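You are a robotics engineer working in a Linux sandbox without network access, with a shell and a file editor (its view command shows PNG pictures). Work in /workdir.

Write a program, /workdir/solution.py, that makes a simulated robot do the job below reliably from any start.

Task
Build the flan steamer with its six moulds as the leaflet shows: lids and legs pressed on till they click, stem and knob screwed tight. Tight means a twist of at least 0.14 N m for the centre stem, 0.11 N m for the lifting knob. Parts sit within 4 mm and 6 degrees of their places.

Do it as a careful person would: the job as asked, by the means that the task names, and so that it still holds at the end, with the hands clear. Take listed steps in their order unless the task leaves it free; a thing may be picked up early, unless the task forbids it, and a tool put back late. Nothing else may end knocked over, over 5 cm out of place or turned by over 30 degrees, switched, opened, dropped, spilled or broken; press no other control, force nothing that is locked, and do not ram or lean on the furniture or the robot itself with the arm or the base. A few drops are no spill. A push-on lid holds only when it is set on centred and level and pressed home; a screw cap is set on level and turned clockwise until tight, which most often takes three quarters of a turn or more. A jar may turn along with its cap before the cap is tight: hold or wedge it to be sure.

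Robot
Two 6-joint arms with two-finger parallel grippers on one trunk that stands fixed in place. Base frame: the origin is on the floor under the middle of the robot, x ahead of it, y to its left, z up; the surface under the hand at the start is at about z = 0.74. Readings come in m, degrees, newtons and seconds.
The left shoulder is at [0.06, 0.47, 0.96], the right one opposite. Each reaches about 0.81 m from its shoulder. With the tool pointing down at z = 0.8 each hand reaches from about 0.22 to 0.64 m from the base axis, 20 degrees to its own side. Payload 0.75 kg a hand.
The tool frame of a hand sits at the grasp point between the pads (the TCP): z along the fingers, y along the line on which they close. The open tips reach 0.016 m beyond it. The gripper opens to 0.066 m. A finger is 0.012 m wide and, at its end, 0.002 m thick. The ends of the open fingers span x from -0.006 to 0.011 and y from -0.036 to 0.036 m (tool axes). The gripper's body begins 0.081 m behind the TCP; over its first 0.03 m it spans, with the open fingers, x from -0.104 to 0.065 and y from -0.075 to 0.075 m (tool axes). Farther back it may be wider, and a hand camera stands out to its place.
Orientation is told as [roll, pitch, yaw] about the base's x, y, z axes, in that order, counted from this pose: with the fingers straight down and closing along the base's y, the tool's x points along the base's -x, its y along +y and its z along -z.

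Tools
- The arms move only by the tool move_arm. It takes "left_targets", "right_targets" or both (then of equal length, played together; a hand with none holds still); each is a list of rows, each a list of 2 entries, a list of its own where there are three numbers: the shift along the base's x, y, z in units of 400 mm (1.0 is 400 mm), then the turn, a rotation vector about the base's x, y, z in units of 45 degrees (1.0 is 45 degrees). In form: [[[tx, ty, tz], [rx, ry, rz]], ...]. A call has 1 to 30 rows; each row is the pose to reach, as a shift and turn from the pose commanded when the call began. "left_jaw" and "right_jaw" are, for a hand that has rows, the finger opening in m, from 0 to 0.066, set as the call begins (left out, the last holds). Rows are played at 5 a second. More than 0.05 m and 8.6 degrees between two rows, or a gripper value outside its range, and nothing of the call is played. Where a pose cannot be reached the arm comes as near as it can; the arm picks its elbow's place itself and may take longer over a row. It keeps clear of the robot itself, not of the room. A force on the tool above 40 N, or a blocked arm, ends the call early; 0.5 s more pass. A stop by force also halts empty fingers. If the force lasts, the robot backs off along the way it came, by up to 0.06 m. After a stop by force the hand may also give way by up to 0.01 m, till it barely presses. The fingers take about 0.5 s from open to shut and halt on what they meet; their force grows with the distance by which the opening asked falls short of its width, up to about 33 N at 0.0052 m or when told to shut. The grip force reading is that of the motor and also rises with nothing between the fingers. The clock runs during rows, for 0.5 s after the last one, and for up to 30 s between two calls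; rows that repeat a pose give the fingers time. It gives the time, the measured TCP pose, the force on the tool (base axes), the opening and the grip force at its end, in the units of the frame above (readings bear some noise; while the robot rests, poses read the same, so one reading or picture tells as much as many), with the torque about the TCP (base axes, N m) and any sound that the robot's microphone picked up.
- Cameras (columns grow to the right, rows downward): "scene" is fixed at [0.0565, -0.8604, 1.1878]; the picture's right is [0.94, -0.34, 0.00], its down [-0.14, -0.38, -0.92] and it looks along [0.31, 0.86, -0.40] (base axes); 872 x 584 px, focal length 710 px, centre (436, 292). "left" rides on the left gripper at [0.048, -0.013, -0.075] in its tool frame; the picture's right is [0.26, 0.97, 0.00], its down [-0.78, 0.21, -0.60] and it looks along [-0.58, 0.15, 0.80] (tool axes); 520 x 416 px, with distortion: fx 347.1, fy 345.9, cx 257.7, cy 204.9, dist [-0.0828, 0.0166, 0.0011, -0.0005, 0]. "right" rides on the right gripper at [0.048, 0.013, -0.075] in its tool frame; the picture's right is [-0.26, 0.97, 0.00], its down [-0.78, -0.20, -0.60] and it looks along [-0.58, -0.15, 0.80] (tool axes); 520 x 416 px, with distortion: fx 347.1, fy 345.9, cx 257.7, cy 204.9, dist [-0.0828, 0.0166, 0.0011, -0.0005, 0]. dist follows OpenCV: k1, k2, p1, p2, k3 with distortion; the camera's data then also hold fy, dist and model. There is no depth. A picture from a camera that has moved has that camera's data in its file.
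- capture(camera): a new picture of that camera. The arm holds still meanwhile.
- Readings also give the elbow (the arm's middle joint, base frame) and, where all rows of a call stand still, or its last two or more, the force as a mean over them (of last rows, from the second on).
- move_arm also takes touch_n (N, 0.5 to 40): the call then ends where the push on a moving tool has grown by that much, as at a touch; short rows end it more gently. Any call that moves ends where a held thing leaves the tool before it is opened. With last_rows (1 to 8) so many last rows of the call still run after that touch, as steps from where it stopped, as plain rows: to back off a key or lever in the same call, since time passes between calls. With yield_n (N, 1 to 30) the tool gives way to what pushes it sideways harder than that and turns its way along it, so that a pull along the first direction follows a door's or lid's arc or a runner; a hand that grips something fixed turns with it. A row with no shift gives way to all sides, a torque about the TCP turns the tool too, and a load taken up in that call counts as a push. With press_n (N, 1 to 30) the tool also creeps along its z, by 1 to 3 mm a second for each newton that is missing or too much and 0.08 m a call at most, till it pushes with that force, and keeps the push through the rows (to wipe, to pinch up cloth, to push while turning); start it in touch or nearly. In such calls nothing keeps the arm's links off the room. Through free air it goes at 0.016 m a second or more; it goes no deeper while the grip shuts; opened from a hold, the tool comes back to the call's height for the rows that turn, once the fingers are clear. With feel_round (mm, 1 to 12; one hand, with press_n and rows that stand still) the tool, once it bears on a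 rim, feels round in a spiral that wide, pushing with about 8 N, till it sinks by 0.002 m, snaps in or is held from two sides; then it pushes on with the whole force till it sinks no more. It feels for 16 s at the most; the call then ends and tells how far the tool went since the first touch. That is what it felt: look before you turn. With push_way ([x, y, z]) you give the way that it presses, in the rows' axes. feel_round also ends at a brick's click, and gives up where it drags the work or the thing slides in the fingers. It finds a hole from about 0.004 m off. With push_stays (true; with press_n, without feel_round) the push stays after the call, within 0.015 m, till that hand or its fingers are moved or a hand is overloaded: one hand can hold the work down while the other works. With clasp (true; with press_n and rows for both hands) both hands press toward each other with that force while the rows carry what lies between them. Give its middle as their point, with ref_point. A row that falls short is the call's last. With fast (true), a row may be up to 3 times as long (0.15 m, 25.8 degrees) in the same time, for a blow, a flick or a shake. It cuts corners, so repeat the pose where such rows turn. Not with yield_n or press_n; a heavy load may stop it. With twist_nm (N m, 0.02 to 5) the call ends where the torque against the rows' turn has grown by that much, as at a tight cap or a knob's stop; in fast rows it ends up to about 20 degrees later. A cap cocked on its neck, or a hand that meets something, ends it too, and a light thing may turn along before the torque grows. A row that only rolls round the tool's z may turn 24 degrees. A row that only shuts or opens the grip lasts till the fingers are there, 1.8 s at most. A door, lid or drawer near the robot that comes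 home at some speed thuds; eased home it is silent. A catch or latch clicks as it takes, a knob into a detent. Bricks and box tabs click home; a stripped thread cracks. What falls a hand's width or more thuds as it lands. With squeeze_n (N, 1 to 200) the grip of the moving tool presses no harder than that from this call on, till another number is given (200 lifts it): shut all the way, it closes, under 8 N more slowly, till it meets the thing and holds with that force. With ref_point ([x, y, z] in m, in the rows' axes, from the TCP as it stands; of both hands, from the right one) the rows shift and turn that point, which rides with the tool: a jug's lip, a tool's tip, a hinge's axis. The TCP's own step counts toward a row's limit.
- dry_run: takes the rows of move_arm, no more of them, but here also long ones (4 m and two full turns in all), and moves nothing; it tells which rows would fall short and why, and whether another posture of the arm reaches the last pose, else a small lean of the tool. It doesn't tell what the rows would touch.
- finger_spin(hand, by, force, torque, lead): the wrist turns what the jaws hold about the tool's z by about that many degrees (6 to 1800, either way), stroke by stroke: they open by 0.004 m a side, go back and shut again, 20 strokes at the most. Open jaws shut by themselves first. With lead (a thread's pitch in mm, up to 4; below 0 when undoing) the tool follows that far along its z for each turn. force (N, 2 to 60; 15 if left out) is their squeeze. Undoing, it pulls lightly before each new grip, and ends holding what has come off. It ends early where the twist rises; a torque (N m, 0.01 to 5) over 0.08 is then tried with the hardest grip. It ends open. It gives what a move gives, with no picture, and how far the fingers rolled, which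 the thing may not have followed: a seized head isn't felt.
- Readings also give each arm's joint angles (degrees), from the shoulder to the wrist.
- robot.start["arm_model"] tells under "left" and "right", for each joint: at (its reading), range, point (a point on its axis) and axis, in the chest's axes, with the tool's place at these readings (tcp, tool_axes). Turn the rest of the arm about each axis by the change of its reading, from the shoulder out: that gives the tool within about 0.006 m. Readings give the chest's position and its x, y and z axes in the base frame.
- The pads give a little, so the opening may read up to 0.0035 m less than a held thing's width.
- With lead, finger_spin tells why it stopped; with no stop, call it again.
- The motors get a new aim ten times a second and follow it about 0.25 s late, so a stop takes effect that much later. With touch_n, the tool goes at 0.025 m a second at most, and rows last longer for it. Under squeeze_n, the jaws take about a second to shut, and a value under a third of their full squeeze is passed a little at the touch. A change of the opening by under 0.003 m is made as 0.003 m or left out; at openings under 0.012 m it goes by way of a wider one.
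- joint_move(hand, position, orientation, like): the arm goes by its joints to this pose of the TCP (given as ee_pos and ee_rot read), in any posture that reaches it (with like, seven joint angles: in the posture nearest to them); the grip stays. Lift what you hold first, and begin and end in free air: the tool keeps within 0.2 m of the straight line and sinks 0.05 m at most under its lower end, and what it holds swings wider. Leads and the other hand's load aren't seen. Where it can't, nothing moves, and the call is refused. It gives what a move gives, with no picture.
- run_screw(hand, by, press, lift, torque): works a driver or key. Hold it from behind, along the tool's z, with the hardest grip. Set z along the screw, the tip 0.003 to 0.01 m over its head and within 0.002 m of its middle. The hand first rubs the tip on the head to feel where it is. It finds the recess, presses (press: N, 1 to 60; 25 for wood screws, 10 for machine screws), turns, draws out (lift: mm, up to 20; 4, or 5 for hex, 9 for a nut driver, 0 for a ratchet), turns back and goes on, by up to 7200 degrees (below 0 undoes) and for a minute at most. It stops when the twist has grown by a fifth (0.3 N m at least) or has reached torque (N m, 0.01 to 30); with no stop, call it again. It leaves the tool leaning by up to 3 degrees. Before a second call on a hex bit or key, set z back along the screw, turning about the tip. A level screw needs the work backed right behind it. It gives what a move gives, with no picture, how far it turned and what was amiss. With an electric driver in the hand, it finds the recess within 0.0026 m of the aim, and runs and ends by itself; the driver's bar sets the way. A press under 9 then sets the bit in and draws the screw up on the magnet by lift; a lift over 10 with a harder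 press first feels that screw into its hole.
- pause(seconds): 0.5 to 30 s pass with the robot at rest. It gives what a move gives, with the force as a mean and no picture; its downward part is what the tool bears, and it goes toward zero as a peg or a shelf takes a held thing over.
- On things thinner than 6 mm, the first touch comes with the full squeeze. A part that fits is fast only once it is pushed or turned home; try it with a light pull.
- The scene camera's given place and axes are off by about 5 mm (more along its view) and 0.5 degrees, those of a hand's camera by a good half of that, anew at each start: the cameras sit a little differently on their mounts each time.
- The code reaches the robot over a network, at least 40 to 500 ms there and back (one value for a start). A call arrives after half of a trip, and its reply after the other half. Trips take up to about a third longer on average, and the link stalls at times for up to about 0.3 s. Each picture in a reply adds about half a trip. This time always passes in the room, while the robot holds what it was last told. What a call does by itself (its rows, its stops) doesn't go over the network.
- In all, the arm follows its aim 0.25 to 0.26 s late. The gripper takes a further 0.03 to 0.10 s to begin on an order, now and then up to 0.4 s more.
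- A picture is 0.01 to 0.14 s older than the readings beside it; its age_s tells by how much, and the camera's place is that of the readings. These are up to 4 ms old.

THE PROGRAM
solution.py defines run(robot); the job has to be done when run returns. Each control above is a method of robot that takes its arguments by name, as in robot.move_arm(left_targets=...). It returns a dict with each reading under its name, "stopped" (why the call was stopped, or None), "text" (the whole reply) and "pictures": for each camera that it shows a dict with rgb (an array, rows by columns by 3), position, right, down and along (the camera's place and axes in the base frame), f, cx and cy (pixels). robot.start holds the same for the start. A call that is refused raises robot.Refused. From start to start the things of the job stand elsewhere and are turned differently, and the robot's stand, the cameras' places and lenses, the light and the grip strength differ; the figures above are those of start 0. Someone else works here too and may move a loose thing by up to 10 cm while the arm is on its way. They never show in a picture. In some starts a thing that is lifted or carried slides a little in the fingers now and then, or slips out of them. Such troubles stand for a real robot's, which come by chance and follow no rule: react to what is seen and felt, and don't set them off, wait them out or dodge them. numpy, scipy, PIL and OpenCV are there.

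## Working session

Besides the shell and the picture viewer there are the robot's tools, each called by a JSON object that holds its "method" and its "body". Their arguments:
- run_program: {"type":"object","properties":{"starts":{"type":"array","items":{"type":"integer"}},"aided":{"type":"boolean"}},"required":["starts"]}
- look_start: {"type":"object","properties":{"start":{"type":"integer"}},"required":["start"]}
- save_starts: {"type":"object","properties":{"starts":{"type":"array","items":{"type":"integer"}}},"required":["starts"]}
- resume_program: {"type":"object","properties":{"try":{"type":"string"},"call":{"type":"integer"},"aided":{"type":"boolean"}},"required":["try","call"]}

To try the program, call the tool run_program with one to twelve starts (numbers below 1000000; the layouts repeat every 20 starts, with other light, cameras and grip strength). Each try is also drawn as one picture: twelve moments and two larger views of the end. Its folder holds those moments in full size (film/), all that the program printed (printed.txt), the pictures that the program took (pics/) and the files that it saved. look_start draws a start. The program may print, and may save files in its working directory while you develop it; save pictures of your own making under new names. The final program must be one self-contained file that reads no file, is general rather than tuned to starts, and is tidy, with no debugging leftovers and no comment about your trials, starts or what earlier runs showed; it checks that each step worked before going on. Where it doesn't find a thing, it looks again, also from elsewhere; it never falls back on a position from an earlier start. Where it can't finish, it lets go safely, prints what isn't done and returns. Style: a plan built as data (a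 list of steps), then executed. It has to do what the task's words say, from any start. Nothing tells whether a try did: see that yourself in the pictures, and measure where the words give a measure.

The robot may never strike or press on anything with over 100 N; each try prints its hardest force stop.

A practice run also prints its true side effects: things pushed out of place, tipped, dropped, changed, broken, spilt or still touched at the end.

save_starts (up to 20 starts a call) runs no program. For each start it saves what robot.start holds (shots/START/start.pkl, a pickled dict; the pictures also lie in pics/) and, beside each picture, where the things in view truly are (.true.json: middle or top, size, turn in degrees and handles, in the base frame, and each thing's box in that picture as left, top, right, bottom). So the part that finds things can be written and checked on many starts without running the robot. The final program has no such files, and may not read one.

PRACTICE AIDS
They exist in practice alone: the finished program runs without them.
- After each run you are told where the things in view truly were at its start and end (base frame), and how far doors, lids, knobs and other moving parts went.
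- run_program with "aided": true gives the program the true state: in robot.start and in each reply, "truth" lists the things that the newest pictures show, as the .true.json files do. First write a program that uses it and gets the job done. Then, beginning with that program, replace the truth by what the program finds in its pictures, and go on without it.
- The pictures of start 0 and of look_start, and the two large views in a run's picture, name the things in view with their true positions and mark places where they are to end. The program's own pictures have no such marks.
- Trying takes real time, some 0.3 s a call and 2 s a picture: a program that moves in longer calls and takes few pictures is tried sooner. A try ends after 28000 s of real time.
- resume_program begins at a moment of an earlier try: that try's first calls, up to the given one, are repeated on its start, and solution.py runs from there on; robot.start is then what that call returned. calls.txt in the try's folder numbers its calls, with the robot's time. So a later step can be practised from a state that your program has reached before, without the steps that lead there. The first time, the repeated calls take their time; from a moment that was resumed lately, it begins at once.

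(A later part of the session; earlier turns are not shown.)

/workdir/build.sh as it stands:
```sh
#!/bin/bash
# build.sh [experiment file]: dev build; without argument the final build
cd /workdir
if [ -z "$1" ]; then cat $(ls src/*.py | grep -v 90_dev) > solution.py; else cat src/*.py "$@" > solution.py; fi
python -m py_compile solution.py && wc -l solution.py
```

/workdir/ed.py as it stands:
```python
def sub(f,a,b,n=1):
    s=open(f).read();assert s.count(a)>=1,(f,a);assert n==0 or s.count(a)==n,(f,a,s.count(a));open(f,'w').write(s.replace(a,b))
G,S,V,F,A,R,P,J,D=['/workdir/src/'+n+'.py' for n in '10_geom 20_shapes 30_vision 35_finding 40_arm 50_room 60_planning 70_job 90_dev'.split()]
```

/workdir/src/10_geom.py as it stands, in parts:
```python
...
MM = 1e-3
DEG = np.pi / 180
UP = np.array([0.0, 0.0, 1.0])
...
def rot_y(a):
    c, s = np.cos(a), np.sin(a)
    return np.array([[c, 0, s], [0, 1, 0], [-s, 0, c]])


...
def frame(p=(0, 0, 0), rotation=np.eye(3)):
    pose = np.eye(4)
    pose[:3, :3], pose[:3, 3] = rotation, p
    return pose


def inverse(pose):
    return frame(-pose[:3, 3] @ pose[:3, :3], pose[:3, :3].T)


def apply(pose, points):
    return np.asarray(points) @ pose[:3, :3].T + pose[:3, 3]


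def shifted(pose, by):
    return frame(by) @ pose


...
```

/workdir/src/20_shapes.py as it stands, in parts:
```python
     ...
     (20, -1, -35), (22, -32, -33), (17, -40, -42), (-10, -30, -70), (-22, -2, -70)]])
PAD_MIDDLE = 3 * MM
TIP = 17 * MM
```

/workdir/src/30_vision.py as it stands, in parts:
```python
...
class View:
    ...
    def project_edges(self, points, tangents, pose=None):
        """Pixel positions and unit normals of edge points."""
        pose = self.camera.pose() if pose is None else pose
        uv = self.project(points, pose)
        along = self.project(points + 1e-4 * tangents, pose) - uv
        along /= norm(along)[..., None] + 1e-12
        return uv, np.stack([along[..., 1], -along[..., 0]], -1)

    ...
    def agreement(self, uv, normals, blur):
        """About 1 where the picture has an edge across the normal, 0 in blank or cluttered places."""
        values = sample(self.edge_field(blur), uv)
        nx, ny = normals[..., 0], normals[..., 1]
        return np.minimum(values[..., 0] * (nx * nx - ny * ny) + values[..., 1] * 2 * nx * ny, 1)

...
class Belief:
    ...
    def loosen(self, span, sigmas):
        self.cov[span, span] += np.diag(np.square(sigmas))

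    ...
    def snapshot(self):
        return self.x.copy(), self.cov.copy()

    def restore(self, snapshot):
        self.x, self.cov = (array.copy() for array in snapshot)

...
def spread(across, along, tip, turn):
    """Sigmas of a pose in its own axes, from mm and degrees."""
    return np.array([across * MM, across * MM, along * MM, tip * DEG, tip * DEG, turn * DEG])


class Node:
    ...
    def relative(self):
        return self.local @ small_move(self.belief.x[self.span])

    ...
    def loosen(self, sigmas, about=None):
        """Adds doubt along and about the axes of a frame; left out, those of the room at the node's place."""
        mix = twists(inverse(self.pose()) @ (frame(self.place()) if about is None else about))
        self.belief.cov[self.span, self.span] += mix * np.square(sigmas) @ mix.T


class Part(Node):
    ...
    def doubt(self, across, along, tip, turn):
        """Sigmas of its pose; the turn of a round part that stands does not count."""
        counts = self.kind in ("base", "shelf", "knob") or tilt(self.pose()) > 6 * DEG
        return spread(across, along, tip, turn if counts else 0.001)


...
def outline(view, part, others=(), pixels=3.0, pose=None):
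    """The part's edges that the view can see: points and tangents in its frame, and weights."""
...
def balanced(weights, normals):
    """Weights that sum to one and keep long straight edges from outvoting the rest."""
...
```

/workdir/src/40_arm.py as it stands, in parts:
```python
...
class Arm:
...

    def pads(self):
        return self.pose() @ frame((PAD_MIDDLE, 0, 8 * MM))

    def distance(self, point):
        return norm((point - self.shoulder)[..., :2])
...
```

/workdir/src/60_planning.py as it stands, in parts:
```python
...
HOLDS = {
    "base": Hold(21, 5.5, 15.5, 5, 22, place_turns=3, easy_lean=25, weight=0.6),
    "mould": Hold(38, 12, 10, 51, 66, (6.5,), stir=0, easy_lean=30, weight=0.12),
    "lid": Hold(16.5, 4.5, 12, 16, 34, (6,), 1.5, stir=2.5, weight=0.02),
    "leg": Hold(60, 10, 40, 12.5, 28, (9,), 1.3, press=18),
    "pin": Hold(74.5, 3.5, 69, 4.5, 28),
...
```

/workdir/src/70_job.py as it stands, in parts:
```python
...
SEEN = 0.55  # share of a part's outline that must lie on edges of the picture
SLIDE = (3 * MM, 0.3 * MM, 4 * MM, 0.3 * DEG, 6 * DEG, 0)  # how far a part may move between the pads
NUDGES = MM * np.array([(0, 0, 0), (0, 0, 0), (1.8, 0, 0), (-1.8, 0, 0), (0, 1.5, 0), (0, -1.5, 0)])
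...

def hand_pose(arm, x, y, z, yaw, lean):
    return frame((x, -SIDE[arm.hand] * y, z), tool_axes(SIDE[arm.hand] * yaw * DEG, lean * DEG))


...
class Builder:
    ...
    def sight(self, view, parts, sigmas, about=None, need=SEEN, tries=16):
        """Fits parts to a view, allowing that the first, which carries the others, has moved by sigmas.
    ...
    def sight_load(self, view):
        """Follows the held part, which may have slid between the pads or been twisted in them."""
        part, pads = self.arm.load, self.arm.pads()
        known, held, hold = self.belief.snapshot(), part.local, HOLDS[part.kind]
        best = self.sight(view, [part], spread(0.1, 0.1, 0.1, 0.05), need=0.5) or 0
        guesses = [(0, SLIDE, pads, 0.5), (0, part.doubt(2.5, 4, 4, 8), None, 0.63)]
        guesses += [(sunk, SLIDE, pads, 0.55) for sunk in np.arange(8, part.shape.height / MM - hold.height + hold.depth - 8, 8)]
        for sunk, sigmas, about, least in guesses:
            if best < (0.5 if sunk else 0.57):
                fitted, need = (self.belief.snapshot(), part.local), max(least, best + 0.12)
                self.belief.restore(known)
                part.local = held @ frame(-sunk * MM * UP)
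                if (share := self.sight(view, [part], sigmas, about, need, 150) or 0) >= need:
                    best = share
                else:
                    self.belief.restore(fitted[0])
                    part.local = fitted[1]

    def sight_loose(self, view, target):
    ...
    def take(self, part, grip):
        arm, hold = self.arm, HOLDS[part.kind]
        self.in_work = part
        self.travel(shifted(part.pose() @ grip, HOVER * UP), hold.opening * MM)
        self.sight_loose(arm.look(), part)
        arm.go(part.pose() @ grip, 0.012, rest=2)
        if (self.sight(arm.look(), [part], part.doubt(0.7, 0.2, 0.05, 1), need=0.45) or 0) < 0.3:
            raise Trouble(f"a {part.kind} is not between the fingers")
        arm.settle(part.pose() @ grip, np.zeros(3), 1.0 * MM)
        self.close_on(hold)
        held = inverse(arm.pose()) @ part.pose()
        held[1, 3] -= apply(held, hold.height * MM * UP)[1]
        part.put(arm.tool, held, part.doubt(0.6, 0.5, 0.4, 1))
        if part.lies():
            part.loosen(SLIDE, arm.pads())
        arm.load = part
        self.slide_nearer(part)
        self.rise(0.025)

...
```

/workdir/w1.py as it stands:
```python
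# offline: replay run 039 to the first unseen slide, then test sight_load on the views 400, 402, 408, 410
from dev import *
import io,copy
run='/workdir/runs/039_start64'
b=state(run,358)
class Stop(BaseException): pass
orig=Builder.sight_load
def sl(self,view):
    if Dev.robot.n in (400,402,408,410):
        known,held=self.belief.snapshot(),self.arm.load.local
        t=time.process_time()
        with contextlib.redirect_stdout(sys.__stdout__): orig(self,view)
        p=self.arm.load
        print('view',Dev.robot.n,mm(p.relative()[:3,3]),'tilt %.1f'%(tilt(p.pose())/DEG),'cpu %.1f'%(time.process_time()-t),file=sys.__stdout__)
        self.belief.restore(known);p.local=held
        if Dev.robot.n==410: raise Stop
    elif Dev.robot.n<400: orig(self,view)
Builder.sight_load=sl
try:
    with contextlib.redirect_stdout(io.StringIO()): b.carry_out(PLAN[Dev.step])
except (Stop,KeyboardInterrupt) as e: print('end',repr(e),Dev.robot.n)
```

```bash
cd /workdir && mkdir -p old/v39 && cp src/*.py old/v39/ && python - <<'EOF'
from ed import *
sub(J,'''        part, pads = self.arm.load, self.arm.pads()
        known, held, hold = self.belief.snapshot(), part.local, HOLDS[part.kind]
        best = self.sight(view, [part], spread(0.1, 0.1, 0.1, 0.05), need=0.5) or 0
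        guesses = [(0, SLIDE, pads, 0.5), (0, part.doubt(2.5, 4, 4, 8), None, 0.63)]
        guesses += [(sunk, SLIDE, pads, 0.55) for sunk in np.arange(8, part.shape.height / MM - hold.height + hold.depth - 8, 8)]
        for sunk, sigmas, about, least in guesses:
            if best < (0.5 if sunk else 0.57):
                fitted, need = (self.belief.snapshot(), part.local), max(least, best + 0.12)
                self.belief.restore(known)
                part.local = held @ frame(-sunk * MM * UP)
                if (share := self.sight(view, [part], sigmas, about, need, 150) or 0) >= need:
                    best = share
                else:
                    self.belief.restore(fitted[0])
                    part.local = fitted[1]
''','''        part, pads = self.arm.load, self.arm.pose() @ PADS
        known, held = self.belief.snapshot(), part.local
        best = self.sight(view, [part], spread(0.1, 0.1, 0.1, 0.05), need=0.5) or 0
        guesses = [(np.eye(4), SLIDE, pads, 0.5, 150), (np.eye(4), part.doubt(2.5, 4, 4, 8), None, 0.63, 150)]
        if best < 0.5:
            guesses += [(move, SLIDE / 3, pads, 0.55, 40) for move in likely_slides(view, part)]
        for move, sigmas, about, least, tries in guesses:
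            if best < 0.57:
                fitted, need = (self.belief.snapshot(), part.local), max(least, best + 0.12)
                self.belief.restore(known)
                part.local = move @ held
                if (share := self.sight(view, [part], sigmas, about, need, tries) or 0) >= need:
                    best = share
                else:
                    self.belief.restore(fitted[0])
                    part.local = fitted[1]
''')
sub(J,"SLIDE = (3 * MM, 0.3 * MM, 4 * MM, 0.3 * DEG, 6 * DEG, 0)  # how far a part may move between the pads",
 "SLIDE = np.array([3 * MM, 0.3 * MM, 4 * MM, 0.3 * DEG, 6 * DEG, 0])  # how far a part may move between the pads")
sub(J,"part.loosen(SLIDE, arm.pads())","part.loosen(SLIDE, arm.pose() @ PADS)")
sub(A,'''    def pads(self):
        return self.pose() @ frame((PAD_MIDDLE, 0, 8 * MM))

''','')
sub(S,"PAD_MIDDLE = 3 * MM\n","PAD_MIDDLE = 3 * MM\nPADS = frame((PAD_MIDDLE, 0, 8 * MM))\n")
sub(J,'''def hand_pose(arm,''','''def likely_slides(view, part):
    """The moves of a held part between the pads, far down and round, that best match a view."""
    tool, held, hold, found = part.parent.pose(), part.relative(), HOLDS[part.kind], []
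    steps = MM * np.array([(x, 0, z) for x in np.arange(-6, 6.1, 1.2) for z in np.arange(-3, 3, 1.2)])
    for sunk in np.arange(0, part.shape.height - (hold.height - hold.depth) * MM, 6 * MM):
        for angle in np.arange(-21, 22, 3) * DEG:
            move = PADS @ frame(rotation=rot_y(angle)) @ inverse(PADS) @ frame(-sunk * held[:3, 2])
            pose = tool @ move @ held
            points, tangents, weights = outline(view, part, pixels=5.0, pose=pose)
            if weights.sum() > 15:
                points = apply(pose, points) + (steps @ tool[:3, :3].T)[:, None]
                uv, normals = view.project_edges(points, tangents @ pose[:3, :3].T)
                scores = view.agreement(uv, normals, 3.0) @ balanced(weights, normals[0])
                found.append((scores.max(), shifted(move, steps[scores.argmax()])))
    return [move for _, move in sorted(found, key=lambda entry: -entry[0])[:4]]


def hand_pose(arm,''')
EOF
grep -n "pads()" src/*.py; timeout 550 python w1.py 2>&1 | tail -40
```

```text
 400  758s    sight stem 1 s0.1 0.05 [  2.1  -0.1 127.1]
 400  758s    sight stem 1 s3.0 0.17 [  2.1  -0.1 127.1]
 400  758s    sight stem 1 s2.5 0.14 [  2.1  -0.1 127.1]
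 400  758s    sight stem 1 s1.0 0.32 [ 18.2  -0.1 149.8]
 400  758s    sight stem 1 s1.0 0.30 [ 16.4  -0.1 153.4]
 400  758s    sight stem 1 s1.0 0.35 [ 11.9  -0.1 149.2]
 400  758s    sight stem 1 s1.0 0.32 [ 23.5  -0.1 141.8]
view 400 [  2.1  -0.1 127.1] tilt 0.4 cpu 13.6
 402  768s    sight stem 1 s0.1 0.09 [  2.1  -0.1 127.1]
 402  768s    sight stem 1 s3.0 0.17 [  2.1  -0.1 127.1]
 402  768s    sight stem 1 s2.5 0.26 [  2.1  -0.1 127.1]
 402  768s    sight stem 1 s1.0 0.46 [ 18.2  -0.1 149.8]
 402  768s    sight stem 1 s1.0 0.38 [ 16.4  -0.1 153.4]
 402  768s    sight stem 1 s1.0 0.40 [ 20.   -0.1 146.3]
 402  768s    sight stem 1 s1.0 0.16 [ 15.2  -0.1 144.4]
view 402 [  2.1  -0.1 127.1] tilt 0.2 cpu 10.6
 408  789s    sight stem 1 s0.1 0.07 [  2.1  -0.1 127.1]
 408  789s    sight stem 1 s3.0 0.00 [  2.1  -0.1 127.1]
 408  789s    sight stem 1 s2.5 0.03 [  2.1  -0.1 127.1]
 408  789s    sight stem 1 s1.0 0.43 [ 25.6  -0.1 148.9]
 408  789s    sight stem 1 s1.0 0.49 [ 31.8  -0.1 148.8]
 408  789s    sight stem 1 s1.0 0.52 [ 27.1  -0.1 145.4]
 408  789s    sight stem 1 s1.0 0.41 [ 30.6  -0.1 151.1]
view 408 [  2.1  -0.1 127.1] tilt 1.1 cpu 11.6
 410  800s    sight stem 1 s0.1 0.04 [  2.1  -0.1 127.1]
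 410  800s    sight stem 1 s3.0 0.04 [  2.1  -0.1 127.1]
 410  800s    sight stem 1 s2.5 0.05 [  2.1  -0.1 127.1]
 410  800s    sight stem 1 s1.0 0.48 [ 31.8  -0.1 148.8]
 410  800s    sight stem 1 s1.0 0.51 [ 25.6  -0.1 148.9]
 410  800s    sight stem 1 s1.0 0.46 [ 30.6  -0.1 151.1]
 410  800s    sight stem 1 s1.0 0.54 [ 27.1  -0.1 145.4]
view 410 [  2.1  -0.1 127.1] tilt 0.2 cpu 11.6
end Stop() 410
```

```bash
cd /workdir && python - <<'EOF'
from ed import *
sub(J,"(move, SLIDE / 3, pads, 0.55, 40)","(move, spread(1, 1.5, 2, 0), pads, 0.55, 40)")
EOF
timeout 550 python w1.py 2>&1 | tail -40
```

```text
 400  758s    sight stem 1 s0.1 0.05 [  2.1  -0.1 127.1]
 400  758s    sight stem 1 s3.0 0.17 [  2.1  -0.1 127.1]
 400  758s    sight stem 1 s2.5 0.14 [  2.1  -0.1 127.1]
 400  758s    sight stem 1 s1.0 0.68 [ 13.4  -6.1 151.4]
view 400 [ 13.4  -6.1 151.4] tilt 4.7 cpu 10.1
 402  768s    sight stem 1 s0.1 0.09 [  2.1  -0.1 127.1]
 402  768s    sight stem 1 s3.0 0.17 [  2.1  -0.1 127.1]
 402  768s    sight stem 1 s2.5 0.26 [  2.1  -0.1 127.1]
 402  768s    sight stem 1 s1.0 0.75 [ 19.3  -6.  150.7]
view 402 [ 19.3  -6.  150.7] tilt 7.1 cpu 10.2
 408  789s    sight stem 1 s0.1 0.07 [  2.1  -0.1 127.1]
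 408  789s    sight stem 1 s3.0 0.00 [  2.1  -0.1 127.1]
 408  789s    sight stem 1 s2.5 0.03 [  2.1  -0.1 127.1]
 408  789s    sight stem 1 s1.0 0.70 [ 26.6  -4.5 149.4]
view 408 [ 26.6  -4.5 149.4] tilt 8.9 cpu 11.4
 410  800s    sight stem 1 s0.1 0.04 [  2.1  -0.1 127.1]
 410  800s    sight stem 1 s3.0 0.04 [  2.1  -0.1 127.1]
 410  800s    sight stem 1 s2.5 0.05 [  2.1  -0.1 127.1]
 410  800s    sight stem 1 s1.0 0.59 [ 27.2  -3.1 149.6]
view 410 [ 27.2  -3.1 149.6] tilt 10.3 cpu 12.6
end Stop() 410
```

```bash
cd /workdir && cat ex/none.py; ./build.sh ex/none.py
```

```text
2033 solution.py
```

{"method": "run_program", "body": {"starts": [100,101,102,103,104,105,106,107,108,109,110,111]}}

```text
start 100: the program ran to its end; ended at 1147 s after 622 calls; force stops 0; side effects: none; picture: runs/040_start100/film.png
truly, at the start (base frame, m): steamer base middle [0.423, -0.04, 0.753], turned -102.0 degrees; pudding mould middle [0.644, 0.351, 0.761], turned 42.0 degrees; pudding mould middle [0.475, 0.245, 0.765], turned -90.0 degrees; pudding mould middle [0.475, 0.155, 0.765], turned -90.0 degrees; pudding mould middle [0.342, 0.427, 0.761], turned 44.0 degrees; pudding mould middle [0.375, 0.245, 0.765], turned -90.0 degrees; pudding mould middle [0.375, 0.155, 0.765], turned -90.0 degrees; steamer shelf middle [0.453, -0.261, 0.756], turned -90.0 degrees; mould lid middle [0.298, 0.337, 0.755], turned -13.0 degrees; mould lid middle [0.273, 0.245, 0.755], turned -90.0 degrees; mould lid middle [0.273, 0.153, 0.755], turned -90.0 degrees; mould lid middle [0.286, -0.22, 0.755], turned -90.0 degrees; mould lid middle [0.287, -0.312, 0.755], turned -90.0 degrees; mould lid middle [0.287, -0.404, 0.755], turned -90.0 degrees; shelf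 leg middle [0.509, -0.379, 0.782], turned -90.0 degrees; shelf leg middle [0.475, -0.423, 0.782], turned -90.0 degrees
truly, at the end (base frame, m): steamer base middle [0.303, -0.02, 0.753], turned -87.0 degrees; pudding mould middle [0.326, 0.027, 0.845], turned -37.0 degrees; pudding mould middle [0.331, -0.063, 0.845], turned -120.0 degrees; pudding mould middle [0.251, -0.022, 0.845], turned -81.0 degrees; pudding mould middle [0.331, -0.063, 0.774], turned -10.0 degrees; pudding mould middle [0.252, -0.022, 0.774], turned -97.0 degrees; pudding mould middle [0.327, 0.026, 0.774], turned -115.0 degrees; steamer shelf middle [0.302, -0.019, 0.833], turned -87.0 degrees; mould lid middle [0.327, 0.026, 0.8], turned -41.0 degrees; mould lid middle [0.326, 0.027, 0.871], turned -87.0 degrees; mould lid middle [0.331, -0.063, 0.871], turned -147.0 degrees; mould lid middle [0.251, -0.022, 0.871], turned -56.0 degrees; mould lid middle [0.252, -0.022, 0.8], turned -57.0 degrees; mould lid middle [0.331, -0.063, 0.8], turned -117.0 degrees; shelf leg middle [0.272, -0.08, 0.792], turned -42.0 degrees; shelf leg middle [0.371, -0.016, 0.792], turned -42.0 degrees
The steamer is built.

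start 101: the program ran to its end; ended at 1397 s after 655 calls; force stops 0; side effects: none; picture: runs/040_start101/film.png
truly, at the start (base frame, m): steamer base middle [0.501, -0.012, 0.753], turned -94.0 degrees; pudding mould middle [0.518, 0.332, 0.765], turned -90.0 degrees; pudding mould middle [0.627, 0.303, 0.761], turned 164.0 degrees; pudding mould middle [0.515, 0.131, 0.765], turned -176.0 degrees; pudding mould middle [0.327, 0.426, 0.761], turned 178.0 degrees; pudding mould middle [0.418, 0.242, 0.765], turned -90.0 degrees; pudding mould middle [0.425, 0.128, 0.765], turned 167.0 degrees; steamer shelf middle [0.489, -0.255, 0.756], turned -90.0 degrees; mould lid middle [0.316, 0.333, 0.755], turned -90.0 degrees; mould lid middle [0.316, 0.241, 0.755], turned -90.0 degrees; mould lid middle [0.317, 0.149, 0.755], turned -90.0 degrees; mould lid middle [0.339, -0.213, 0.755], turned 119.0 degrees; mould lid middle [0.323, -0.305, 0.755], turned -90.0 degrees; mould lid middle [0.323, -0.397, 0.755], turned -90.0 degrees; shelf leg middle [0.545, -0.373, 0.782], turned -90.0 degrees; shelf leg middle [0.51, -0.417, 0.782], turned -90.0 degrees
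truly, at the end (base frame, m): steamer base middle [0.305, -0.018, 0.753], turned -89.0 degrees; pudding mould middle [0.331, 0.028, 0.774], turned -144.0 degrees; pudding mould middle [0.33, 0.028, 0.845], turned 52.0 degrees; pudding mould middle [0.253, -0.018, 0.845], turned -179.0 degrees; pudding mould middle [0.332, -0.062, 0.774], turned 119.0 degrees; pudding mould middle [0.253, -0.019, 0.774], turned -127.0 degrees; pudding mould middle [0.331, -0.062, 0.845], turned 145.0 degrees; steamer shelf middle [0.304, -0.018, 0.833], turned -89.0 degrees; mould lid middle [0.331, 0.028, 0.8], turned -119.0 degrees; mould lid middle [0.33, 0.028, 0.871], turned -103.0 degrees; mould lid middle [0.253, -0.018, 0.871], turned -148.0 degrees; mould lid middle [0.331, -0.062, 0.871], turned 134.0 degrees; mould lid middle [0.253, -0.019, 0.8], turned 180.0 degrees; mould lid middle [0.332, -0.062, 0.8], turned -119.0 degrees; shelf leg middle [0.272, -0.077, 0.792], turned -44.0 degrees; shelf leg middle [0.373, -0.017, 0.792], turned -44.0 degrees
put_on lid: a lid is not where it was
The steamer is built.

start 102: the program ran to its end; ended at 1196 s after 646 calls; force stops 0; side effects: none; picture: runs/040_start102/film.png
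truly, at the start (base frame, m): steamer base middle [0.539, -0.091, 0.753], turned -109.0 degrees; pudding mould middle [0.551, 0.288, 0.765], turned -10.0 degrees; pudding mould middle [0.721, 0.143, 0.761], turned -73.0 degrees; pudding mould middle [0.575, 0.105, 0.765], turned -90.0 degrees; pudding mould middle [0.488, 0.375, 0.761], turned -39.0 degrees; pudding mould middle [0.363, 0.367, 0.761], turned -173.0 degrees; pudding mould middle [0.492, 0.098, 0.765], turned 28.0 degrees; steamer shelf middle [0.539, -0.305, 0.756], turned -90.0 degrees; mould lid middle [0.36, 0.202, 0.755], turned -131.0 degrees; mould lid middle [0.529, 0.196, 0.755], turned 31.0 degrees; mould lid middle [0.373, 0.103, 0.755], turned -90.0 degrees; mould lid middle [0.373, -0.263, 0.755], turned -90.0 degrees; mould lid middle [0.365, -0.346, 0.755], turned -73.0 degrees; mould lid middle [0.379, -0.534, 0.751], turned 88.0 degrees; shelf leg middle [0.595, -0.423, 0.782], turned -90.0 degrees; shelf leg middle [0.56, -0.467, 0.782], turned -90.0 degrees
truly, at the end (base frame, m): steamer base middle [0.363, -0.044, 0.753], turned -93.0 degrees; pudding mould middle [0.312, -0.042, 0.774], turned -67.0 degrees; pudding mould middle [0.312, -0.041, 0.845], turned -44.0 degrees; pudding mould middle [0.392, 0.0, 0.845], turned -154.0 degrees; pudding mould middle [0.392, 0.0, 0.774], turned -95.0 degrees; pudding mould middle [0.388, -0.09, 0.774], turned 122.0 degrees; steamer shelf middle [0.364, -0.044, 0.833], turned -93.0 degrees; mould lid middle [0.392, 0.0, 0.8], turned -149.0 degrees; mould lid middle [0.392, 0.0, 0.871], turned -3.0 degrees; mould lid middle [0.312, -0.041, 0.871], turned -138.0 degrees; mould lid middle [0.388, -0.09, 0.871], turned -78.0 degrees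; mould lid middle [0.388, -0.09, 0.8], turned -46.0 degrees; mould lid middle [0.312, -0.042, 0.8], turned -157.0 degrees; shelf leg middle [0.327, -0.101, 0.792], turned -35.0 degrees; shelf leg middle [0.333, 0.017, 0.792], turned -22.0 degrees; shelf leg middle [0.432, -0.047, 0.792], turned -17.0 degrees
The steamer is built.

start 103: the program ran to its end; ended at 1272 s after 627 calls; force stops 0; side effects: none; picture: runs/040_start103/film.png
truly, at the start (base frame, m): steamer base middle [0.498, -0.125, 0.753], turned -118.0 degrees; pudding mould middle [0.554, 0.223, 0.765], turned -114.0 degrees; pudding mould middle [0.669, 0.143, 0.761], turned 153.0 degrees; pudding mould middle [0.575, 0.055, 0.765], turned -90.0 degrees; pudding mould middle [0.475, 0.235, 0.765], turned -90.0 degrees; pudding mould middle [0.503, 0.126, 0.765], turned 173.0 degrees; pudding mould middle [0.475, 0.055, 0.765], turned -90.0 degrees; steamer shelf middle [0.553, -0.342, 0.756], turned 89.0 degrees; mould lid middle [0.414, 0.15, 0.755], turned 102.0 degrees; mould lid middle [0.457, 0.327, 0.751], turned 122.0 degrees; mould lid middle [0.373, 0.053, 0.755], turned -90.0 degrees; mould lid middle [0.373, -0.313, 0.755], turned -90.0 degrees; mould lid middle [0.373, -0.405, 0.755], turned -90.0 degrees; mould lid middle [0.35, -0.499, 0.755], turned -27.0 degrees; shelf leg middle [0.595, -0.473, 0.782], turned -90.0 degrees; shelf leg middle [0.56, -0.517, 0.782], turned -90.0 degrees
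truly, at the end (base frame, m): steamer base middle [0.362, -0.083, 0.753], turned -90.0 degrees; pudding mould middle [0.31, -0.084, 0.774], turned -153.0 degrees; pudding mould middle [0.31, -0.083, 0.845], turned -100.0 degrees; pudding mould middle [0.389, -0.128, 0.774], turned -133.0 degrees; pudding mould middle [0.388, -0.038, 0.774], turned 166.0 degrees; pudding mould middle [0.389, -0.127, 0.845], turned -109.0 degrees; steamer shelf middle [0.362, -0.082, 0.833], turned 151.0 degrees; mould lid middle [0.388, -0.038, 0.871], turned 88.0 degrees; mould lid middle [0.388, -0.038, 0.8], turned 92.0 degrees; mould lid middle [0.389, -0.127, 0.871], turned -119.0 degrees; mould lid middle [0.31, -0.083, 0.871], turned -74.0 degrees; mould lid middle [0.389, -0.128, 0.8], turned -60.0 degrees; mould lid middle [0.31, -0.084, 0.8], turned 19.0 degrees; shelf leg middle [0.329, -0.143, 0.792], turned -43.0 degrees; shelf leg middle [0.43, -0.083, 0.792], turned -104.0 degrees; centre stem middle [0.362, -0.083, 0.831], turned -44.0 degrees
The steamer is built.

start 104: the program ran to its end; ended at 1101 s after 614 calls; force stops 0; side effects: none; picture: runs/040_start104/film.png
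truly, at the start (base frame, m): steamer base middle [0.492, 0.008, 0.753], turned -90.0 degrees; pudding mould middle [0.753, 0.375, 0.761], turned -146.0 degrees; pudding mould middle [0.575, 0.295, 0.765], turned -90.0 degrees; pudding mould middle [0.592, 0.198, 0.765], turned -180.0 degrees; pudding mould middle [0.499, 0.376, 0.765], turned 93.0 degrees; pudding mould middle [0.364, 0.377, 0.765], turned 178.0 degrees; pudding mould middle [0.472, 0.186, 0.765], turned 110.0 degrees; steamer shelf middle [0.539, -0.205, 0.756], turned -90.0 degrees; mould lid middle [0.342, 0.473, 0.751], turned -62.0 degrees; mould lid middle [0.429, 0.291, 0.755], turned 75.0 degrees; mould lid middle [0.373, 0.203, 0.755], turned -90.0 degrees; mould lid middle [0.373, -0.163, 0.755], turned -90.0 degrees; mould lid middle [0.373, -0.255, 0.755], turned -90.0 degrees; mould lid middle [0.405, -0.356, 0.755], turned -142.0 degrees; shelf leg middle [0.595, -0.323, 0.782], turned -90.0 degrees; shelf leg middle [0.56, -0.367, 0.782], turned -90.0 degrees
truly, at the end (base frame, m): steamer base middle [0.357, -0.023, 0.753], turned -93.0 degrees; pudding mould middle [0.304, -0.02, 0.845], turned 171.0 degrees; pudding mould middle [0.38, -0.07, 0.845], turned -145.0 degrees; pudding mould middle [0.385, 0.02, 0.845], turned 111.0 degrees; pudding mould middle [0.386, 0.02, 0.774], turned 35.0 degrees; pudding mould middle [0.381, -0.069, 0.774], turned 122.0 degrees; pudding mould middle [0.306, -0.021, 0.774], turned 68.0 degrees; steamer shelf middle [0.356, -0.024, 0.833], turned -93.0 degrees; mould lid middle [0.306, -0.021, 0.8], turned -94.0 degrees; mould lid middle [0.304, -0.02, 0.871], turned 41.0 degrees; mould lid middle [0.385, 0.02, 0.871], turned -94.0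 degrees; mould lid middle [0.38, -0.07, 0.871], turned 56.0 degrees; mould lid middle [0.386, 0.02, 0.8], turned -64.0 degrees; mould lid middle [0.381, -0.069, 0.8], turned 95.0 degrees; shelf leg middle [0.32, -0.08, 0.792], turned -49.0 degrees; shelf leg middle [0.327, 0.037, 0.792], turned -6.0 degrees
The steamer is built.

start 105: the program ran to its end; ended at 1134 s after 629 calls; force stops 0; side effects: none; picture: runs/040_start105/film.png
truly, at the start (base frame, m): steamer base middle [0.505, -0.066, 0.753], turned -94.0 degrees; pudding mould middle [0.525, 0.335, 0.765], turned -90.0 degrees; pudding mould middle [0.523, 0.174, 0.765], turned 75.0 degrees; pudding mould middle [0.611, 0.265, 0.761], turned -81.0 degrees; pudding mould middle [0.425, 0.335, 0.765], turned -90.0 degrees; pudding mould middle [0.425, 0.245, 0.765], turned -90.0 degrees; pudding mould middle [0.399, 0.13, 0.765], turned -100.0 degrees; steamer shelf middle [0.489, -0.255, 0.756], turned -90.0 degrees; mould lid middle [0.274, 0.424, 0.751], turned -94.0 degrees; mould lid middle [0.334, 0.297, 0.755], turned 55.0 degrees; mould lid middle [0.323, 0.153, 0.755], turned -90.0 degrees; mould lid middle [0.323, -0.213, 0.755], turned -90.0 degrees; mould lid middle [0.323, -0.305, 0.755], turned -90.0 degrees; mould lid middle [0.358, -0.411, 0.755], turned 177.0 degrees; shelf leg middle [0.545, -0.373, 0.782], turned -90.0 degrees; shelf leg middle [0.51, -0.417, 0.782], turned -90.0 degrees
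truly, at the end (base frame, m): steamer base middle [0.306, -0.026, 0.753], turned -90.0 degrees; pudding mould middle [0.332, -0.071, 0.845], turned -141.0 degrees; pudding mould middle [0.253, -0.026, 0.845], turned 68.0 degrees; pudding mould middle [0.331, 0.019, 0.845], turned -164.0 degrees; pudding mould middle [0.332, -0.07, 0.774], turned -143.0 degrees; pudding mould middle [0.254, -0.026, 0.774], turned -115.0 degrees; pudding mould middle [0.332, 0.02, 0.774], turned -127.0 degrees; steamer shelf middle [0.305, -0.026, 0.833], turned -90.0 degrees; mould lid middle [0.332, 0.02, 0.8], turned -79.0 degrees; mould lid middle [0.331, 0.019, 0.871], turned 25.0 degrees; mould lid middle [0.253, -0.026, 0.871], turned -150.0 degrees; mould lid middle [0.332, -0.071, 0.871], turned -60.0 degrees; mould lid middle [0.254, -0.026, 0.8], turned -60.0 degrees; mould lid middle [0.332, -0.07, 0.8], turned 59.0 degrees; shelf leg middle [0.272, -0.085, 0.792], turned -45.0 degrees; shelf leg middle [0.374, -0.025, 0.792], turned -30.0 degrees
The steamer is built.

start 106: the program ran to its end; ended at 1225 s after 700 calls; force stops 0; side effects: none; picture: runs/040_start106/film.png
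truly, at the start (base frame, m): steamer base middle [0.536, 0.0, 0.753], turned -102.0 degrees; pudding mould middle [0.753, 0.394, 0.761], turned -83.0 degrees; pudding mould middle [0.567, 0.353, 0.765], turned -8.0 degrees; pudding mould middle [0.683, 0.305, 0.761], turned 76.0 degrees; pudding mould middle [0.449, 0.276, 0.765], turned 80.0 degrees; pudding mould middle [0.464, 0.475, 0.761], turned -110.0 degrees; pudding mould middle [0.49, 0.178, 0.765], turned -76.0 degrees; steamer shelf middle [0.539, -0.205, 0.756], turned -90.0 degrees; mould lid middle [0.373, 0.387, 0.755], turned -90.0 degrees; mould lid middle [0.373, 0.295, 0.755], turned -90.0 degrees; mould lid middle [0.373, 0.203, 0.755], turned -90.0 degrees; mould lid middle [0.373, -0.163, 0.755], turned -90.0 degrees; mould lid middle [0.373, -0.255, 0.755], turned -90.0 degrees; mould lid middle [0.351, -0.361, 0.755], turned 127.0 degrees; shelf leg middle [0.595, -0.323, 0.782], turned -90.0 degrees; shelf leg middle [0.56, -0.367, 0.782], turned -90.0 degrees
truly, at the end (base frame, m): steamer base middle [0.359, -0.024, 0.753], turned -90.0 degrees; pudding mould middle [0.307, -0.025, 0.845], turned -132.0 degrees; pudding mould middle [0.386, -0.069, 0.845], turned -62.0 degrees; pudding mould middle [0.386, -0.069, 0.774], turned -177.0 degrees; pudding mould middle [0.308, -0.024, 0.774], turned -112.0 degrees; steamer shelf middle [0.359, -0.024, 0.833], turned -90.0 degrees; mould lid middle [0.386, 0.021, 0.8], turned -136.0 degrees; mould lid middle [0.386, -0.069, 0.8], turned -120.0 degrees; mould lid middle [0.385, 0.02, 0.871], turned -90.0 degrees; mould lid middle [0.386, -0.069, 0.871], turned 45.0 degrees; mould lid middle [0.307, -0.025, 0.871], turned -60.0 degrees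; mould lid middle [0.308, -0.024, 0.8], turned 112.0 degrees; shelf leg middle [0.326, -0.083, 0.792], turned -60.0 degrees; shelf leg middle [0.428, -0.024, 0.792], turned 165.0 degrees; centre stem middle [0.36, -0.024, 0.831], turned -45.0 degrees; lifting knob middle [0.36, -0.024, 0.912], turned -91.0 degrees
The steamer is built.

start 107: the program ran to its end; ended at 1351 s after 639 calls; force stops 0; side effects: none; picture: runs/040_start107/film.png
truly, at the start (base frame, m): steamer base middle [0.446, -0.019, 0.753], turned -84.0 degrees; pudding mould middle [0.475, 0.335, 0.765], turned -90.0 degrees; pudding mould middle [0.475, 0.245, 0.765], turned -90.0 degrees; pudding mould middle [0.475, 0.155, 0.765], turned -90.0 degrees; pudding mould middle [0.38, 0.359, 0.765], turned -110.0 degrees; pudding mould middle [0.55, 0.421, 0.761], turned 92.0 degrees; pudding mould middle [0.372, 0.135, 0.765], turned -62.0 degrees; steamer shelf middle [0.439, -0.255, 0.756], turned -90.0 degrees; mould lid middle [0.273, 0.337, 0.755], turned -90.0 degrees; mould lid middle [0.273, 0.245, 0.755], turned -90.0 degrees; mould lid middle [0.273, 0.153, 0.755], turned -90.0 degrees; mould lid middle [0.268, -0.222, 0.755], turned 100.0 degrees; mould lid middle [0.273, -0.305, 0.755], turned -90.0 degrees; mould lid middle [0.273, -0.397, 0.755], turned -90.0 degrees; shelf leg middle [0.495, -0.373, 0.782], turned -90.0 degrees; shelf leg middle [0.46, -0.417, 0.782], turned -90.0 degrees
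truly, at the end (base frame, m): steamer base middle [0.302, -0.023, 0.753], turned -91.0 degrees; pudding mould middle [0.251, -0.022, 0.774], turned -131.0 degrees; pudding mould middle [0.328, -0.069, 0.845], turned -124.0 degrees; pudding mould middle [0.33, 0.021, 0.845], turned -144.0 degrees; pudding mould middle [0.328, -0.068, 0.774], turned -165.0 degrees; pudding mould middle [0.251, -0.023, 0.845], turned 57.0 degrees; pudding mould middle [0.33, 0.021, 0.774], turned -86.0 degrees; steamer shelf middle [0.302, -0.023, 0.833], turned -91.0 degrees; mould lid middle [0.33, 0.021, 0.8], turned -122.0 degrees; mould lid middle [0.33, 0.021, 0.871], turned -106.0 degrees; mould lid middle [0.251, -0.023, 0.871], turned -166.0 degrees; mould lid middle [0.328, -0.069, 0.871], turned 128.0 degrees; mould lid middle [0.251, -0.022, 0.8], turned -62.0 degrees; mould lid middle [0.328, -0.068, 0.8], turned -106.0 degrees; shelf leg middle [0.371, -0.025, 0.792], turned -47.0 degrees; shelf leg middle [0.27, 0.036, 0.792], turned -106.0 degrees
put_on mould: a mould is not where it was
The steamer is built.

start 108: the program ran to its end; ended at 1226 s after 678 calls; force stops 0; side effects: none; picture: runs/040_start108/film.png
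truly, at the start (base frame, m): steamer base middle [0.516, 0.093, 0.753], turned -86.0 degrees; pudding mould middle [0.598, 0.426, 0.765], turned -160.0 degrees; pudding mould middle [0.663, 0.334, 0.761], turned 100.0 degrees; pudding mould middle [0.604, 0.248, 0.765], turned -19.0 degrees; pudding mould middle [0.512, 0.358, 0.765], turned 37.0 degrees; pudding mould middle [0.43, 0.518, 0.761], turned -91.0 degrees; pudding mould middle [0.449, 0.227, 0.765], turned 11.0 degrees; steamer shelf middle [0.539, -0.155, 0.756], turned -90.0 degrees; mould lid middle [0.373, 0.437, 0.755], turned -90.0 degrees; mould lid middle [0.414, 0.355, 0.755], turned 12.0 degrees; mould lid middle [0.373, 0.253, 0.755], turned -90.0 degrees; mould lid middle [0.373, -0.113, 0.755], turned -90.0 degrees; mould lid middle [0.373, -0.205, 0.755], turned -90.0 degrees; mould lid middle [0.369, -0.383, 0.751], turned 103.0 degrees; shelf leg middle [0.595, -0.273, 0.782], turned -90.0 degrees; shelf leg middle [0.56, -0.317, 0.782], turned -90.0 degrees
truly, at the end (base frame, m): steamer base middle [0.363, 0.024, 0.753], turned -91.0 degrees; pudding mould middle [0.389, -0.021, 0.845], turned 122.0 degrees; pudding mould middle [0.312, 0.026, 0.845], turned 60.0 degrees; pudding mould middle [0.312, 0.025, 0.774], turned -17.0 degrees; pudding mould middle [0.389, -0.021, 0.774], turned -155.0 degrees; pudding mould middle [0.39, 0.069, 0.774], turned -38.0 degrees; steamer shelf middle [0.363, 0.024, 0.833], turned -91.0 degrees; mould lid middle [0.312, 0.025, 0.8], turned -151.0 degrees; mould lid middle [0.39, 0.069, 0.8], turned -18.0 degrees; mould lid middle [0.39, 0.069, 0.871], turned -121.0 degrees; mould lid middle [0.389, -0.021, 0.871], turned 149.0 degrees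; mould lid middle [0.312, 0.026, 0.871], turned -76.0 degrees; mould lid middle [0.389, -0.021, 0.8], turned 73.0 degrees; shelf leg middle [0.329, -0.034, 0.792], turned -61.0 degrees; shelf leg middle [0.331, 0.084, 0.792], turned 164.0 degrees; centre stem middle [0.364, 0.024, 0.831], turned -70.0 degrees
put_on mould: a mould is not where it was
put_on lid: a knob is not where it was
The steamer is built.

start 109: the program ran to its end; ended at 1340 s after 675 calls; force stops 0; side effects: none; picture: runs/040_start109/film.png
truly, at the start (base frame, m): steamer base middle [0.45, -0.028, 0.753], turned -114.0 degrees; pudding mould middle [0.53, 0.358, 0.765], turned -173.0 degrees; pudding mould middle [0.712, 0.222, 0.761], turned -180.0 degrees; pudding mould middle [0.532, 0.252, 0.765], turned -94.0 degrees; pudding mould middle [0.316, 0.42, 0.761], turned 104.0 degrees; pudding mould middle [0.453, 0.222, 0.765], turned 87.0 degrees; pudding mould middle [0.457, 0.124, 0.765], turned -65.0 degrees; steamer shelf middle [0.489, -0.255, 0.756], turned -90.0 degrees; mould lid middle [0.418, 0.32, 0.755], turned 11.0 degrees; mould lid middle [0.312, 0.242, 0.755], turned -90.0 degrees; mould lid middle [0.312, 0.15, 0.755], turned -90.0 degrees; mould lid middle [0.323, -0.213, 0.755], turned -90.0 degrees; mould lid middle [0.29, -0.484, 0.751], turned -88.0 degrees; mould lid middle [0.317, -0.299, 0.755], turned -154.0 degrees; shelf leg middle [0.545, -0.373, 0.782], turned -90.0 degrees; shelf leg middle [0.51, -0.417, 0.782], turned -90.0 degrees
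truly, at the end (base frame, m): steamer base middle [0.297, -0.026, 0.753], turned -90.0 degrees; pudding mould middle [0.324, 0.019, 0.774], turned 132.0 degrees; pudding mould middle [0.324, 0.02, 0.845], turned 40.0 degrees; pudding mould middle [0.323, -0.07, 0.845], turned -147.0 degrees; pudding mould middle [0.323, -0.071, 0.774], turned 50.0 degrees; pudding mould middle [0.246, -0.026, 0.774], turned 58.0 degrees; pudding mould middle [0.245, -0.024, 0.845], turned -54.0 degrees; steamer shelf middle [0.297, -0.025, 0.833], turned -90.0 degrees; mould lid middle [0.324, 0.02, 0.871], turned -19.0 degrees; mould lid middle [0.324, 0.019, 0.8], turned -106.0 degrees; mould lid middle [0.245, -0.024, 0.871], turned -151.0 degrees; mould lid middle [0.323, -0.07, 0.871], turned -45.0 degrees; mould lid middle [0.323, -0.071, 0.8], turned 48.0 degrees; mould lid middle [0.246, -0.026, 0.8], turned -126.0 degrees; shelf leg middle [0.263, -0.084, 0.792], turned -45.0 degrees; shelf leg middle [0.366, -0.026, 0.792], turned -30.0 degrees
put_on mould: a part slipped out
The steamer is built.

start 110: the program ran to its end; ended at 1077 s after 613 calls; force stops 0; side effects: none; picture: runs/040_start110/film.png
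truly, at the start (base frame, m): steamer base middle [0.432, -0.038, 0.753], turned -114.0 degrees; pudding mould middle [0.588, 0.33, 0.761], turned 114.0 degrees; pudding mould middle [0.473, 0.275, 0.765], turned -144.0 degrees; pudding mould middle [0.475, 0.126, 0.765], turned -165.0 degrees; pudding mould middle [0.398, 0.426, 0.761], turned -121.0 degrees; pudding mould middle [0.376, 0.275, 0.765], turned -157.0 degrees; pudding mould middle [0.356, 0.146, 0.765], turned 134.0 degrees; steamer shelf middle [0.44, -0.255, 0.756], turned -90.0 degrees; mould lid middle [0.265, 0.266, 0.755], turned -121.0 degrees; mould lid middle [0.295, 0.426, 0.751], turned -166.0 degrees; mould lid middle [0.273, 0.153, 0.755], turned -90.0 degrees; mould lid middle [0.273, -0.213, 0.755], turned -90.0 degrees; mould lid middle [0.273, -0.305, 0.755], turned -90.0 degrees; mould lid middle [0.288, -0.481, 0.751], turned -95.0 degrees; shelf leg middle [0.495, -0.373, 0.782], turned -90.0 degrees; shelf leg middle [0.46, -0.417, 0.782], turned -90.0 degrees
truly, at the end (base frame, m): steamer base middle [0.299, -0.026, 0.753], turned -90.0 degrees; pudding mould middle [0.324, 0.019, 0.845], turned 15.0 degrees; pudding mould middle [0.325, -0.071, 0.845], turned 179.0 degrees; pudding mould middle [0.247, -0.026, 0.845], turned -159.0 degrees; pudding mould middle [0.326, -0.071, 0.774], turned -173.0 degrees; pudding mould middle [0.248, -0.026, 0.774], turned 177.0 degrees; pudding mould middle [0.325, 0.02, 0.774], turned 110.0 degrees; steamer shelf middle [0.299, -0.026, 0.833], turned -90.0 degrees; mould lid middle [0.324, 0.019, 0.871], turned -165.0 degrees; mould lid middle [0.325, 0.02, 0.8], turned -166.0 degrees; mould lid middle [0.247, -0.026, 0.871],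 turned -165.0 degrees; mould lid middle [0.325, -0.071, 0.871], turned -105.0 degrees; mould lid middle [0.248, -0.026, 0.8], turned -61.0 degrees; mould lid middle [0.326, -0.071, 0.8], turned 12.0 degrees; shelf leg middle [0.266, -0.085, 0.792], turned -45.0 degrees; shelf leg middle [0.368, -0.026, 0.792], turned -30.0 degrees
The steamer is built.

start 111: the program ran to its end; ended at 1137 s after 615 calls; force stops 0; side effects: none; picture: runs/040_start111/film.png
truly, at the start (base frame, m): steamer base middle [0.505, -0.011, 0.753], turned -79.0 degrees; pudding mould middle [0.5, 0.332, 0.765], turned 98.0 degrees; pudding mould middle [0.61, 0.25, 0.761], turned -128.0 degrees; pudding mould middle [0.555, 0.143, 0.765], turned -48.0 degrees; pudding mould middle [0.425, 0.335, 0.765], turned -90.0 degrees; pudding mould middle [0.418, 0.213, 0.765], turned 139.0 degrees; pudding mould middle [0.434, 0.131, 0.765], turned 96.0 degrees; steamer shelf middle [0.489, -0.255, 0.756], turned -90.0 degrees; mould lid middle [0.367, 0.42, 0.751], turned -147.0 degrees; mould lid middle [0.323, 0.245, 0.755], turned -90.0 degrees; mould lid middle [0.323, 0.153, 0.755], turned -90.0 degrees; mould lid middle [0.323, -0.213, 0.755], turned -90.0 degrees; mould lid middle [0.31, -0.305, 0.755], turned -44.0 degrees; mould lid middle [0.323, -0.397, 0.755], turned -90.0 degrees; shelf leg middle [0.545, -0.373, 0.782], turned -90.0 degrees; shelf leg middle [0.51, -0.417, 0.782], turned -90.0 degrees
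truly, at the end (base frame, m): steamer base middle [0.307, -0.029, 0.753], turned -90.0 degrees; pudding mould middle [0.334, 0.016, 0.774], turned 47.0 degrees; pudding mould middle [0.333, 0.016, 0.845], turned 150.0 degrees; pudding mould middle [0.255, -0.029, 0.845], turned -57.0 degrees; pudding mould middle [0.334, -0.074, 0.774], turned -150.0 degrees; pudding mould middle [0.256, -0.029, 0.774], turned 83.0 degrees; pudding mould middle [0.333, -0.074, 0.845], turned 73.0 degrees; steamer shelf middle [0.307, -0.029, 0.833], turned -90.0 degrees; mould lid middle [0.334, 0.016, 0.8], turned -133.0 degrees; mould lid middle [0.333, 0.016, 0.871], turned -105.0 degrees; mould lid middle [0.255, -0.029, 0.871], turned -135.0 degrees; mould lid middle [0.333, -0.074, 0.871], turned -75.0 degrees; mould lid middle [0.256, -0.029, 0.8], turned -15.0 degrees; mould lid middle [0.334, -0.074, 0.8], turned -104.0 degrees; shelf leg middle [0.274, -0.088, 0.792], turned -45.0 degrees; shelf leg middle [0.274, 0.03, 0.792], turned -31.0 degrees
set_up base: a base is not where it was
The steamer is built.
```

```bash
cd /workdir; mkdir -p old/v40 && cp src/*.py old/v40/; cat tw.py; python tw.py 040 | cut -c1-200; grep -n -B12 -A14 "slipped out" runs/040_start109/log.txt | cut -c1-170
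```

```text
import sys,glob,re
for f in sorted(sum((glob.glob('runs/%s_start*/log.txt'%r) for r in sys.argv[1:]),[])):
    for part in open(f).read().split('===== ')[1:]:
        if part.startswith('tighten'):
            R=[[float(x) for x in m] for m in re.findall(r'roll (-?\d+) q6 (-?\d+) twist (-?[\d.]+)',part)]
            hs=re.findall(r'sight (?:stem|knob) 1 \S+ \S+ \[.* (\S+) ?\]',part)
            print(f.split('/')[1][4:],part.split()[1],'h',hs[-1:],'strokes',*['%d'%(100*t) for b,q,t in R if b>100 and q>150],'| stop',*['%d'%(100*t) for b,q,t in R if b>100 and q<=150],'| creep',*['%d'%(100*t) for b,q,t in R if b in(2,3)])
start100 stem h ['15.3'] strokes 6 6 5 7 | stop -4 | creep 22 20 30 28 28 27 39
start100 knob h ['147.9'] strokes 3 4 5 8 6 5 | stop -3 | creep 15 22 24 20 24 25 23 59
start101 stem h ['14.7'] strokes 2 2 0 5 | stop -2 | creep 26 26 30 31 32 30 37
start101 knob h ['148.3'] strokes 1 6 4 5 6 7 | stop -6 | creep 26 23 21 30
start102 stem h ['15.3'] strokes 7 4 3 6 | stop -3 | creep 24 30 30 30 28 28 28 40
start102 knob h ['148.8'] strokes 5 2 7 3 7 7 | stop -5 | creep 24 23 51
start103 stem h ['15.'] strokes 4 9 2 2 | stop -6 | creep 22 28 28 15 28 34
start103 knob h ['148.5'] strokes 7 5 0 3 7 1 | stop -1 | creep 22 19 19 23 21 71
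start104 stem h ['15.3'] strokes 2 3 6 5 | stop 15 | creep 21 28 32 28 31 27 38
start104 knob h ['148.1'] strokes 6 6 4 5 3 5 | stop -3 | creep 23 22 20 25 45
start105 stem h ['14.8'] strokes 6 4 -1 5 | stop -2 | creep 21 21 26 27 28 27 26 27 32 39
start105 knob h ['147.8'] strokes 5 2 2 0 0 6 | stop 3 | creep 21 22 24 24 18 50
start106 stem h ['15.2'] strokes 3 1 7 0 | stop 10 | creep 21 21 27 26 24 28 31 34
start106 knob h ['148.5'] strokes 4 4 5 1 3 1 | stop -5 | creep 22 18 21 26 38
start107 stem h ['15.2'] strokes 3 6 2 7 | stop 10 | creep 22 22 28 27 26 30 33 39
start107 knob h ['148.6'] strokes 4 -1 3 2 1 4 | stop 5 | creep 20 21 26 21 21 57
start108 stem h ['15.3'] strokes 0 3 6 2 | stop 3 | creep 25 30 31 43
start108 knob h ['148.4'] strokes 6 5 3 6 1 7 | stop -3 | creep 22 23 24 23 22 48
start109 stem h ['14.4'] strokes 6 8 1 0 | stop -2 | creep 17 23 28 27 28 28 26 30 24 27 21 19 18 23 26 30 38
start109 knob h ['149.'] strokes 7 2 3 2 4 3 | stop -5 | creep 20 25 19 25 47
start110 stem h ['15.'] strokes 3 4 0 3 | stop -2 | creep 16 22 23 27 24 24 28 28 32 30 35
start110 knob h ['148.1'] strokes 4 4 3 3 4 9 | stop -3 | creep 14 16 17 23 23 21 26 21 63
start111 stem h ['14.8'] strokes 4 -1 4 5 | stop -2 | creep 20 24 23 25 25 27 26 31 39
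start111 knob h ['147.8'] strokes 6 3 5 2 3 6 | stop -4 | creep 20 23 21 20 53
356- 458  891s    sight base 13 s2.0 0.84 [295.  -22.7 740.4]
357- 459  893s   in [-0.2  0.1 -0.5] tilt 0.1 push 6.9
358- 463  898s    sight base 13 s2.0 0.82 [295.5 -22.4 740.4]
359- 463  898s    sight mould 1 s0.0 0.93 [-52.1   0.    3.3]
360- 463  898s   seated [-0.1  0.  -0.3]
361- 463  898s take mould left [706.9 222.2 739.9] yaw -15 lean 36 
362- 465  906s    sight mould 1 s3.0 0.97 [710.  219.2 739.4]
363- 467  910s    sight mould 1 s0.7 0.87 [710.4 219.3 739.1]
364- 468  912s   settled [-0.3 -0.2  0.3] q [-21  64  45   4  36 -13]
365- 469  914s   closed 51.3
366- 470  916s  insert [322.   22.4 826. ] yaw -15 lean 36
367-  #471 move_arm STOP stopped in row 6 (left hand): the held thing left the tool; the commanded pose is now the measured one stopped in row 6 (left hand): the held thi
368:put_on mould: a part slipped out
369- 474  923s SEARCH mould [714.2 219.3 894.4]
370- 477  928s take mould left [729.3 211.4 739.9] yaw -15 lean 42 
371- 479  932s    sight mould 1 s3.0 0.97 [731.9 210.4 739.5]
372- 481  935s    sight mould 1 s0.7 0.86 [732.4 210.2 739.2]
373- 482  937s   settled [-0.9 -0.5 -0.2] q [-21  68  39   7  31 -15]
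374- 483  938s   closed 51.3
375- 484  940s  insert [321.9  22.5 826.2] yaw -15 lean 42
376- 488  950s    sight mould 1 s0.1 0.77 [26.9 -0.1 33.3]
377- 488  950s    sight base 14 s2.0 0.79 [295.5 -23.1 740.8]
378- 490  953s    sight mould 1 s0.1 0.77 [26.9 -0.1 33.3]
379- 490  953s    sight base 14 s2.0 0.77 [295.4 -23.2 740.7]
380- 493  958s   settled [ 0.1 -0.1 -0.6] q [-44  46  63 -43  86 114]
381- 494  960s   sunk [ 0.4 -0.5  2.7] push 5.4
382- 495  963s   sunk [-0.9 -1.5  4.8] push 6.7
```

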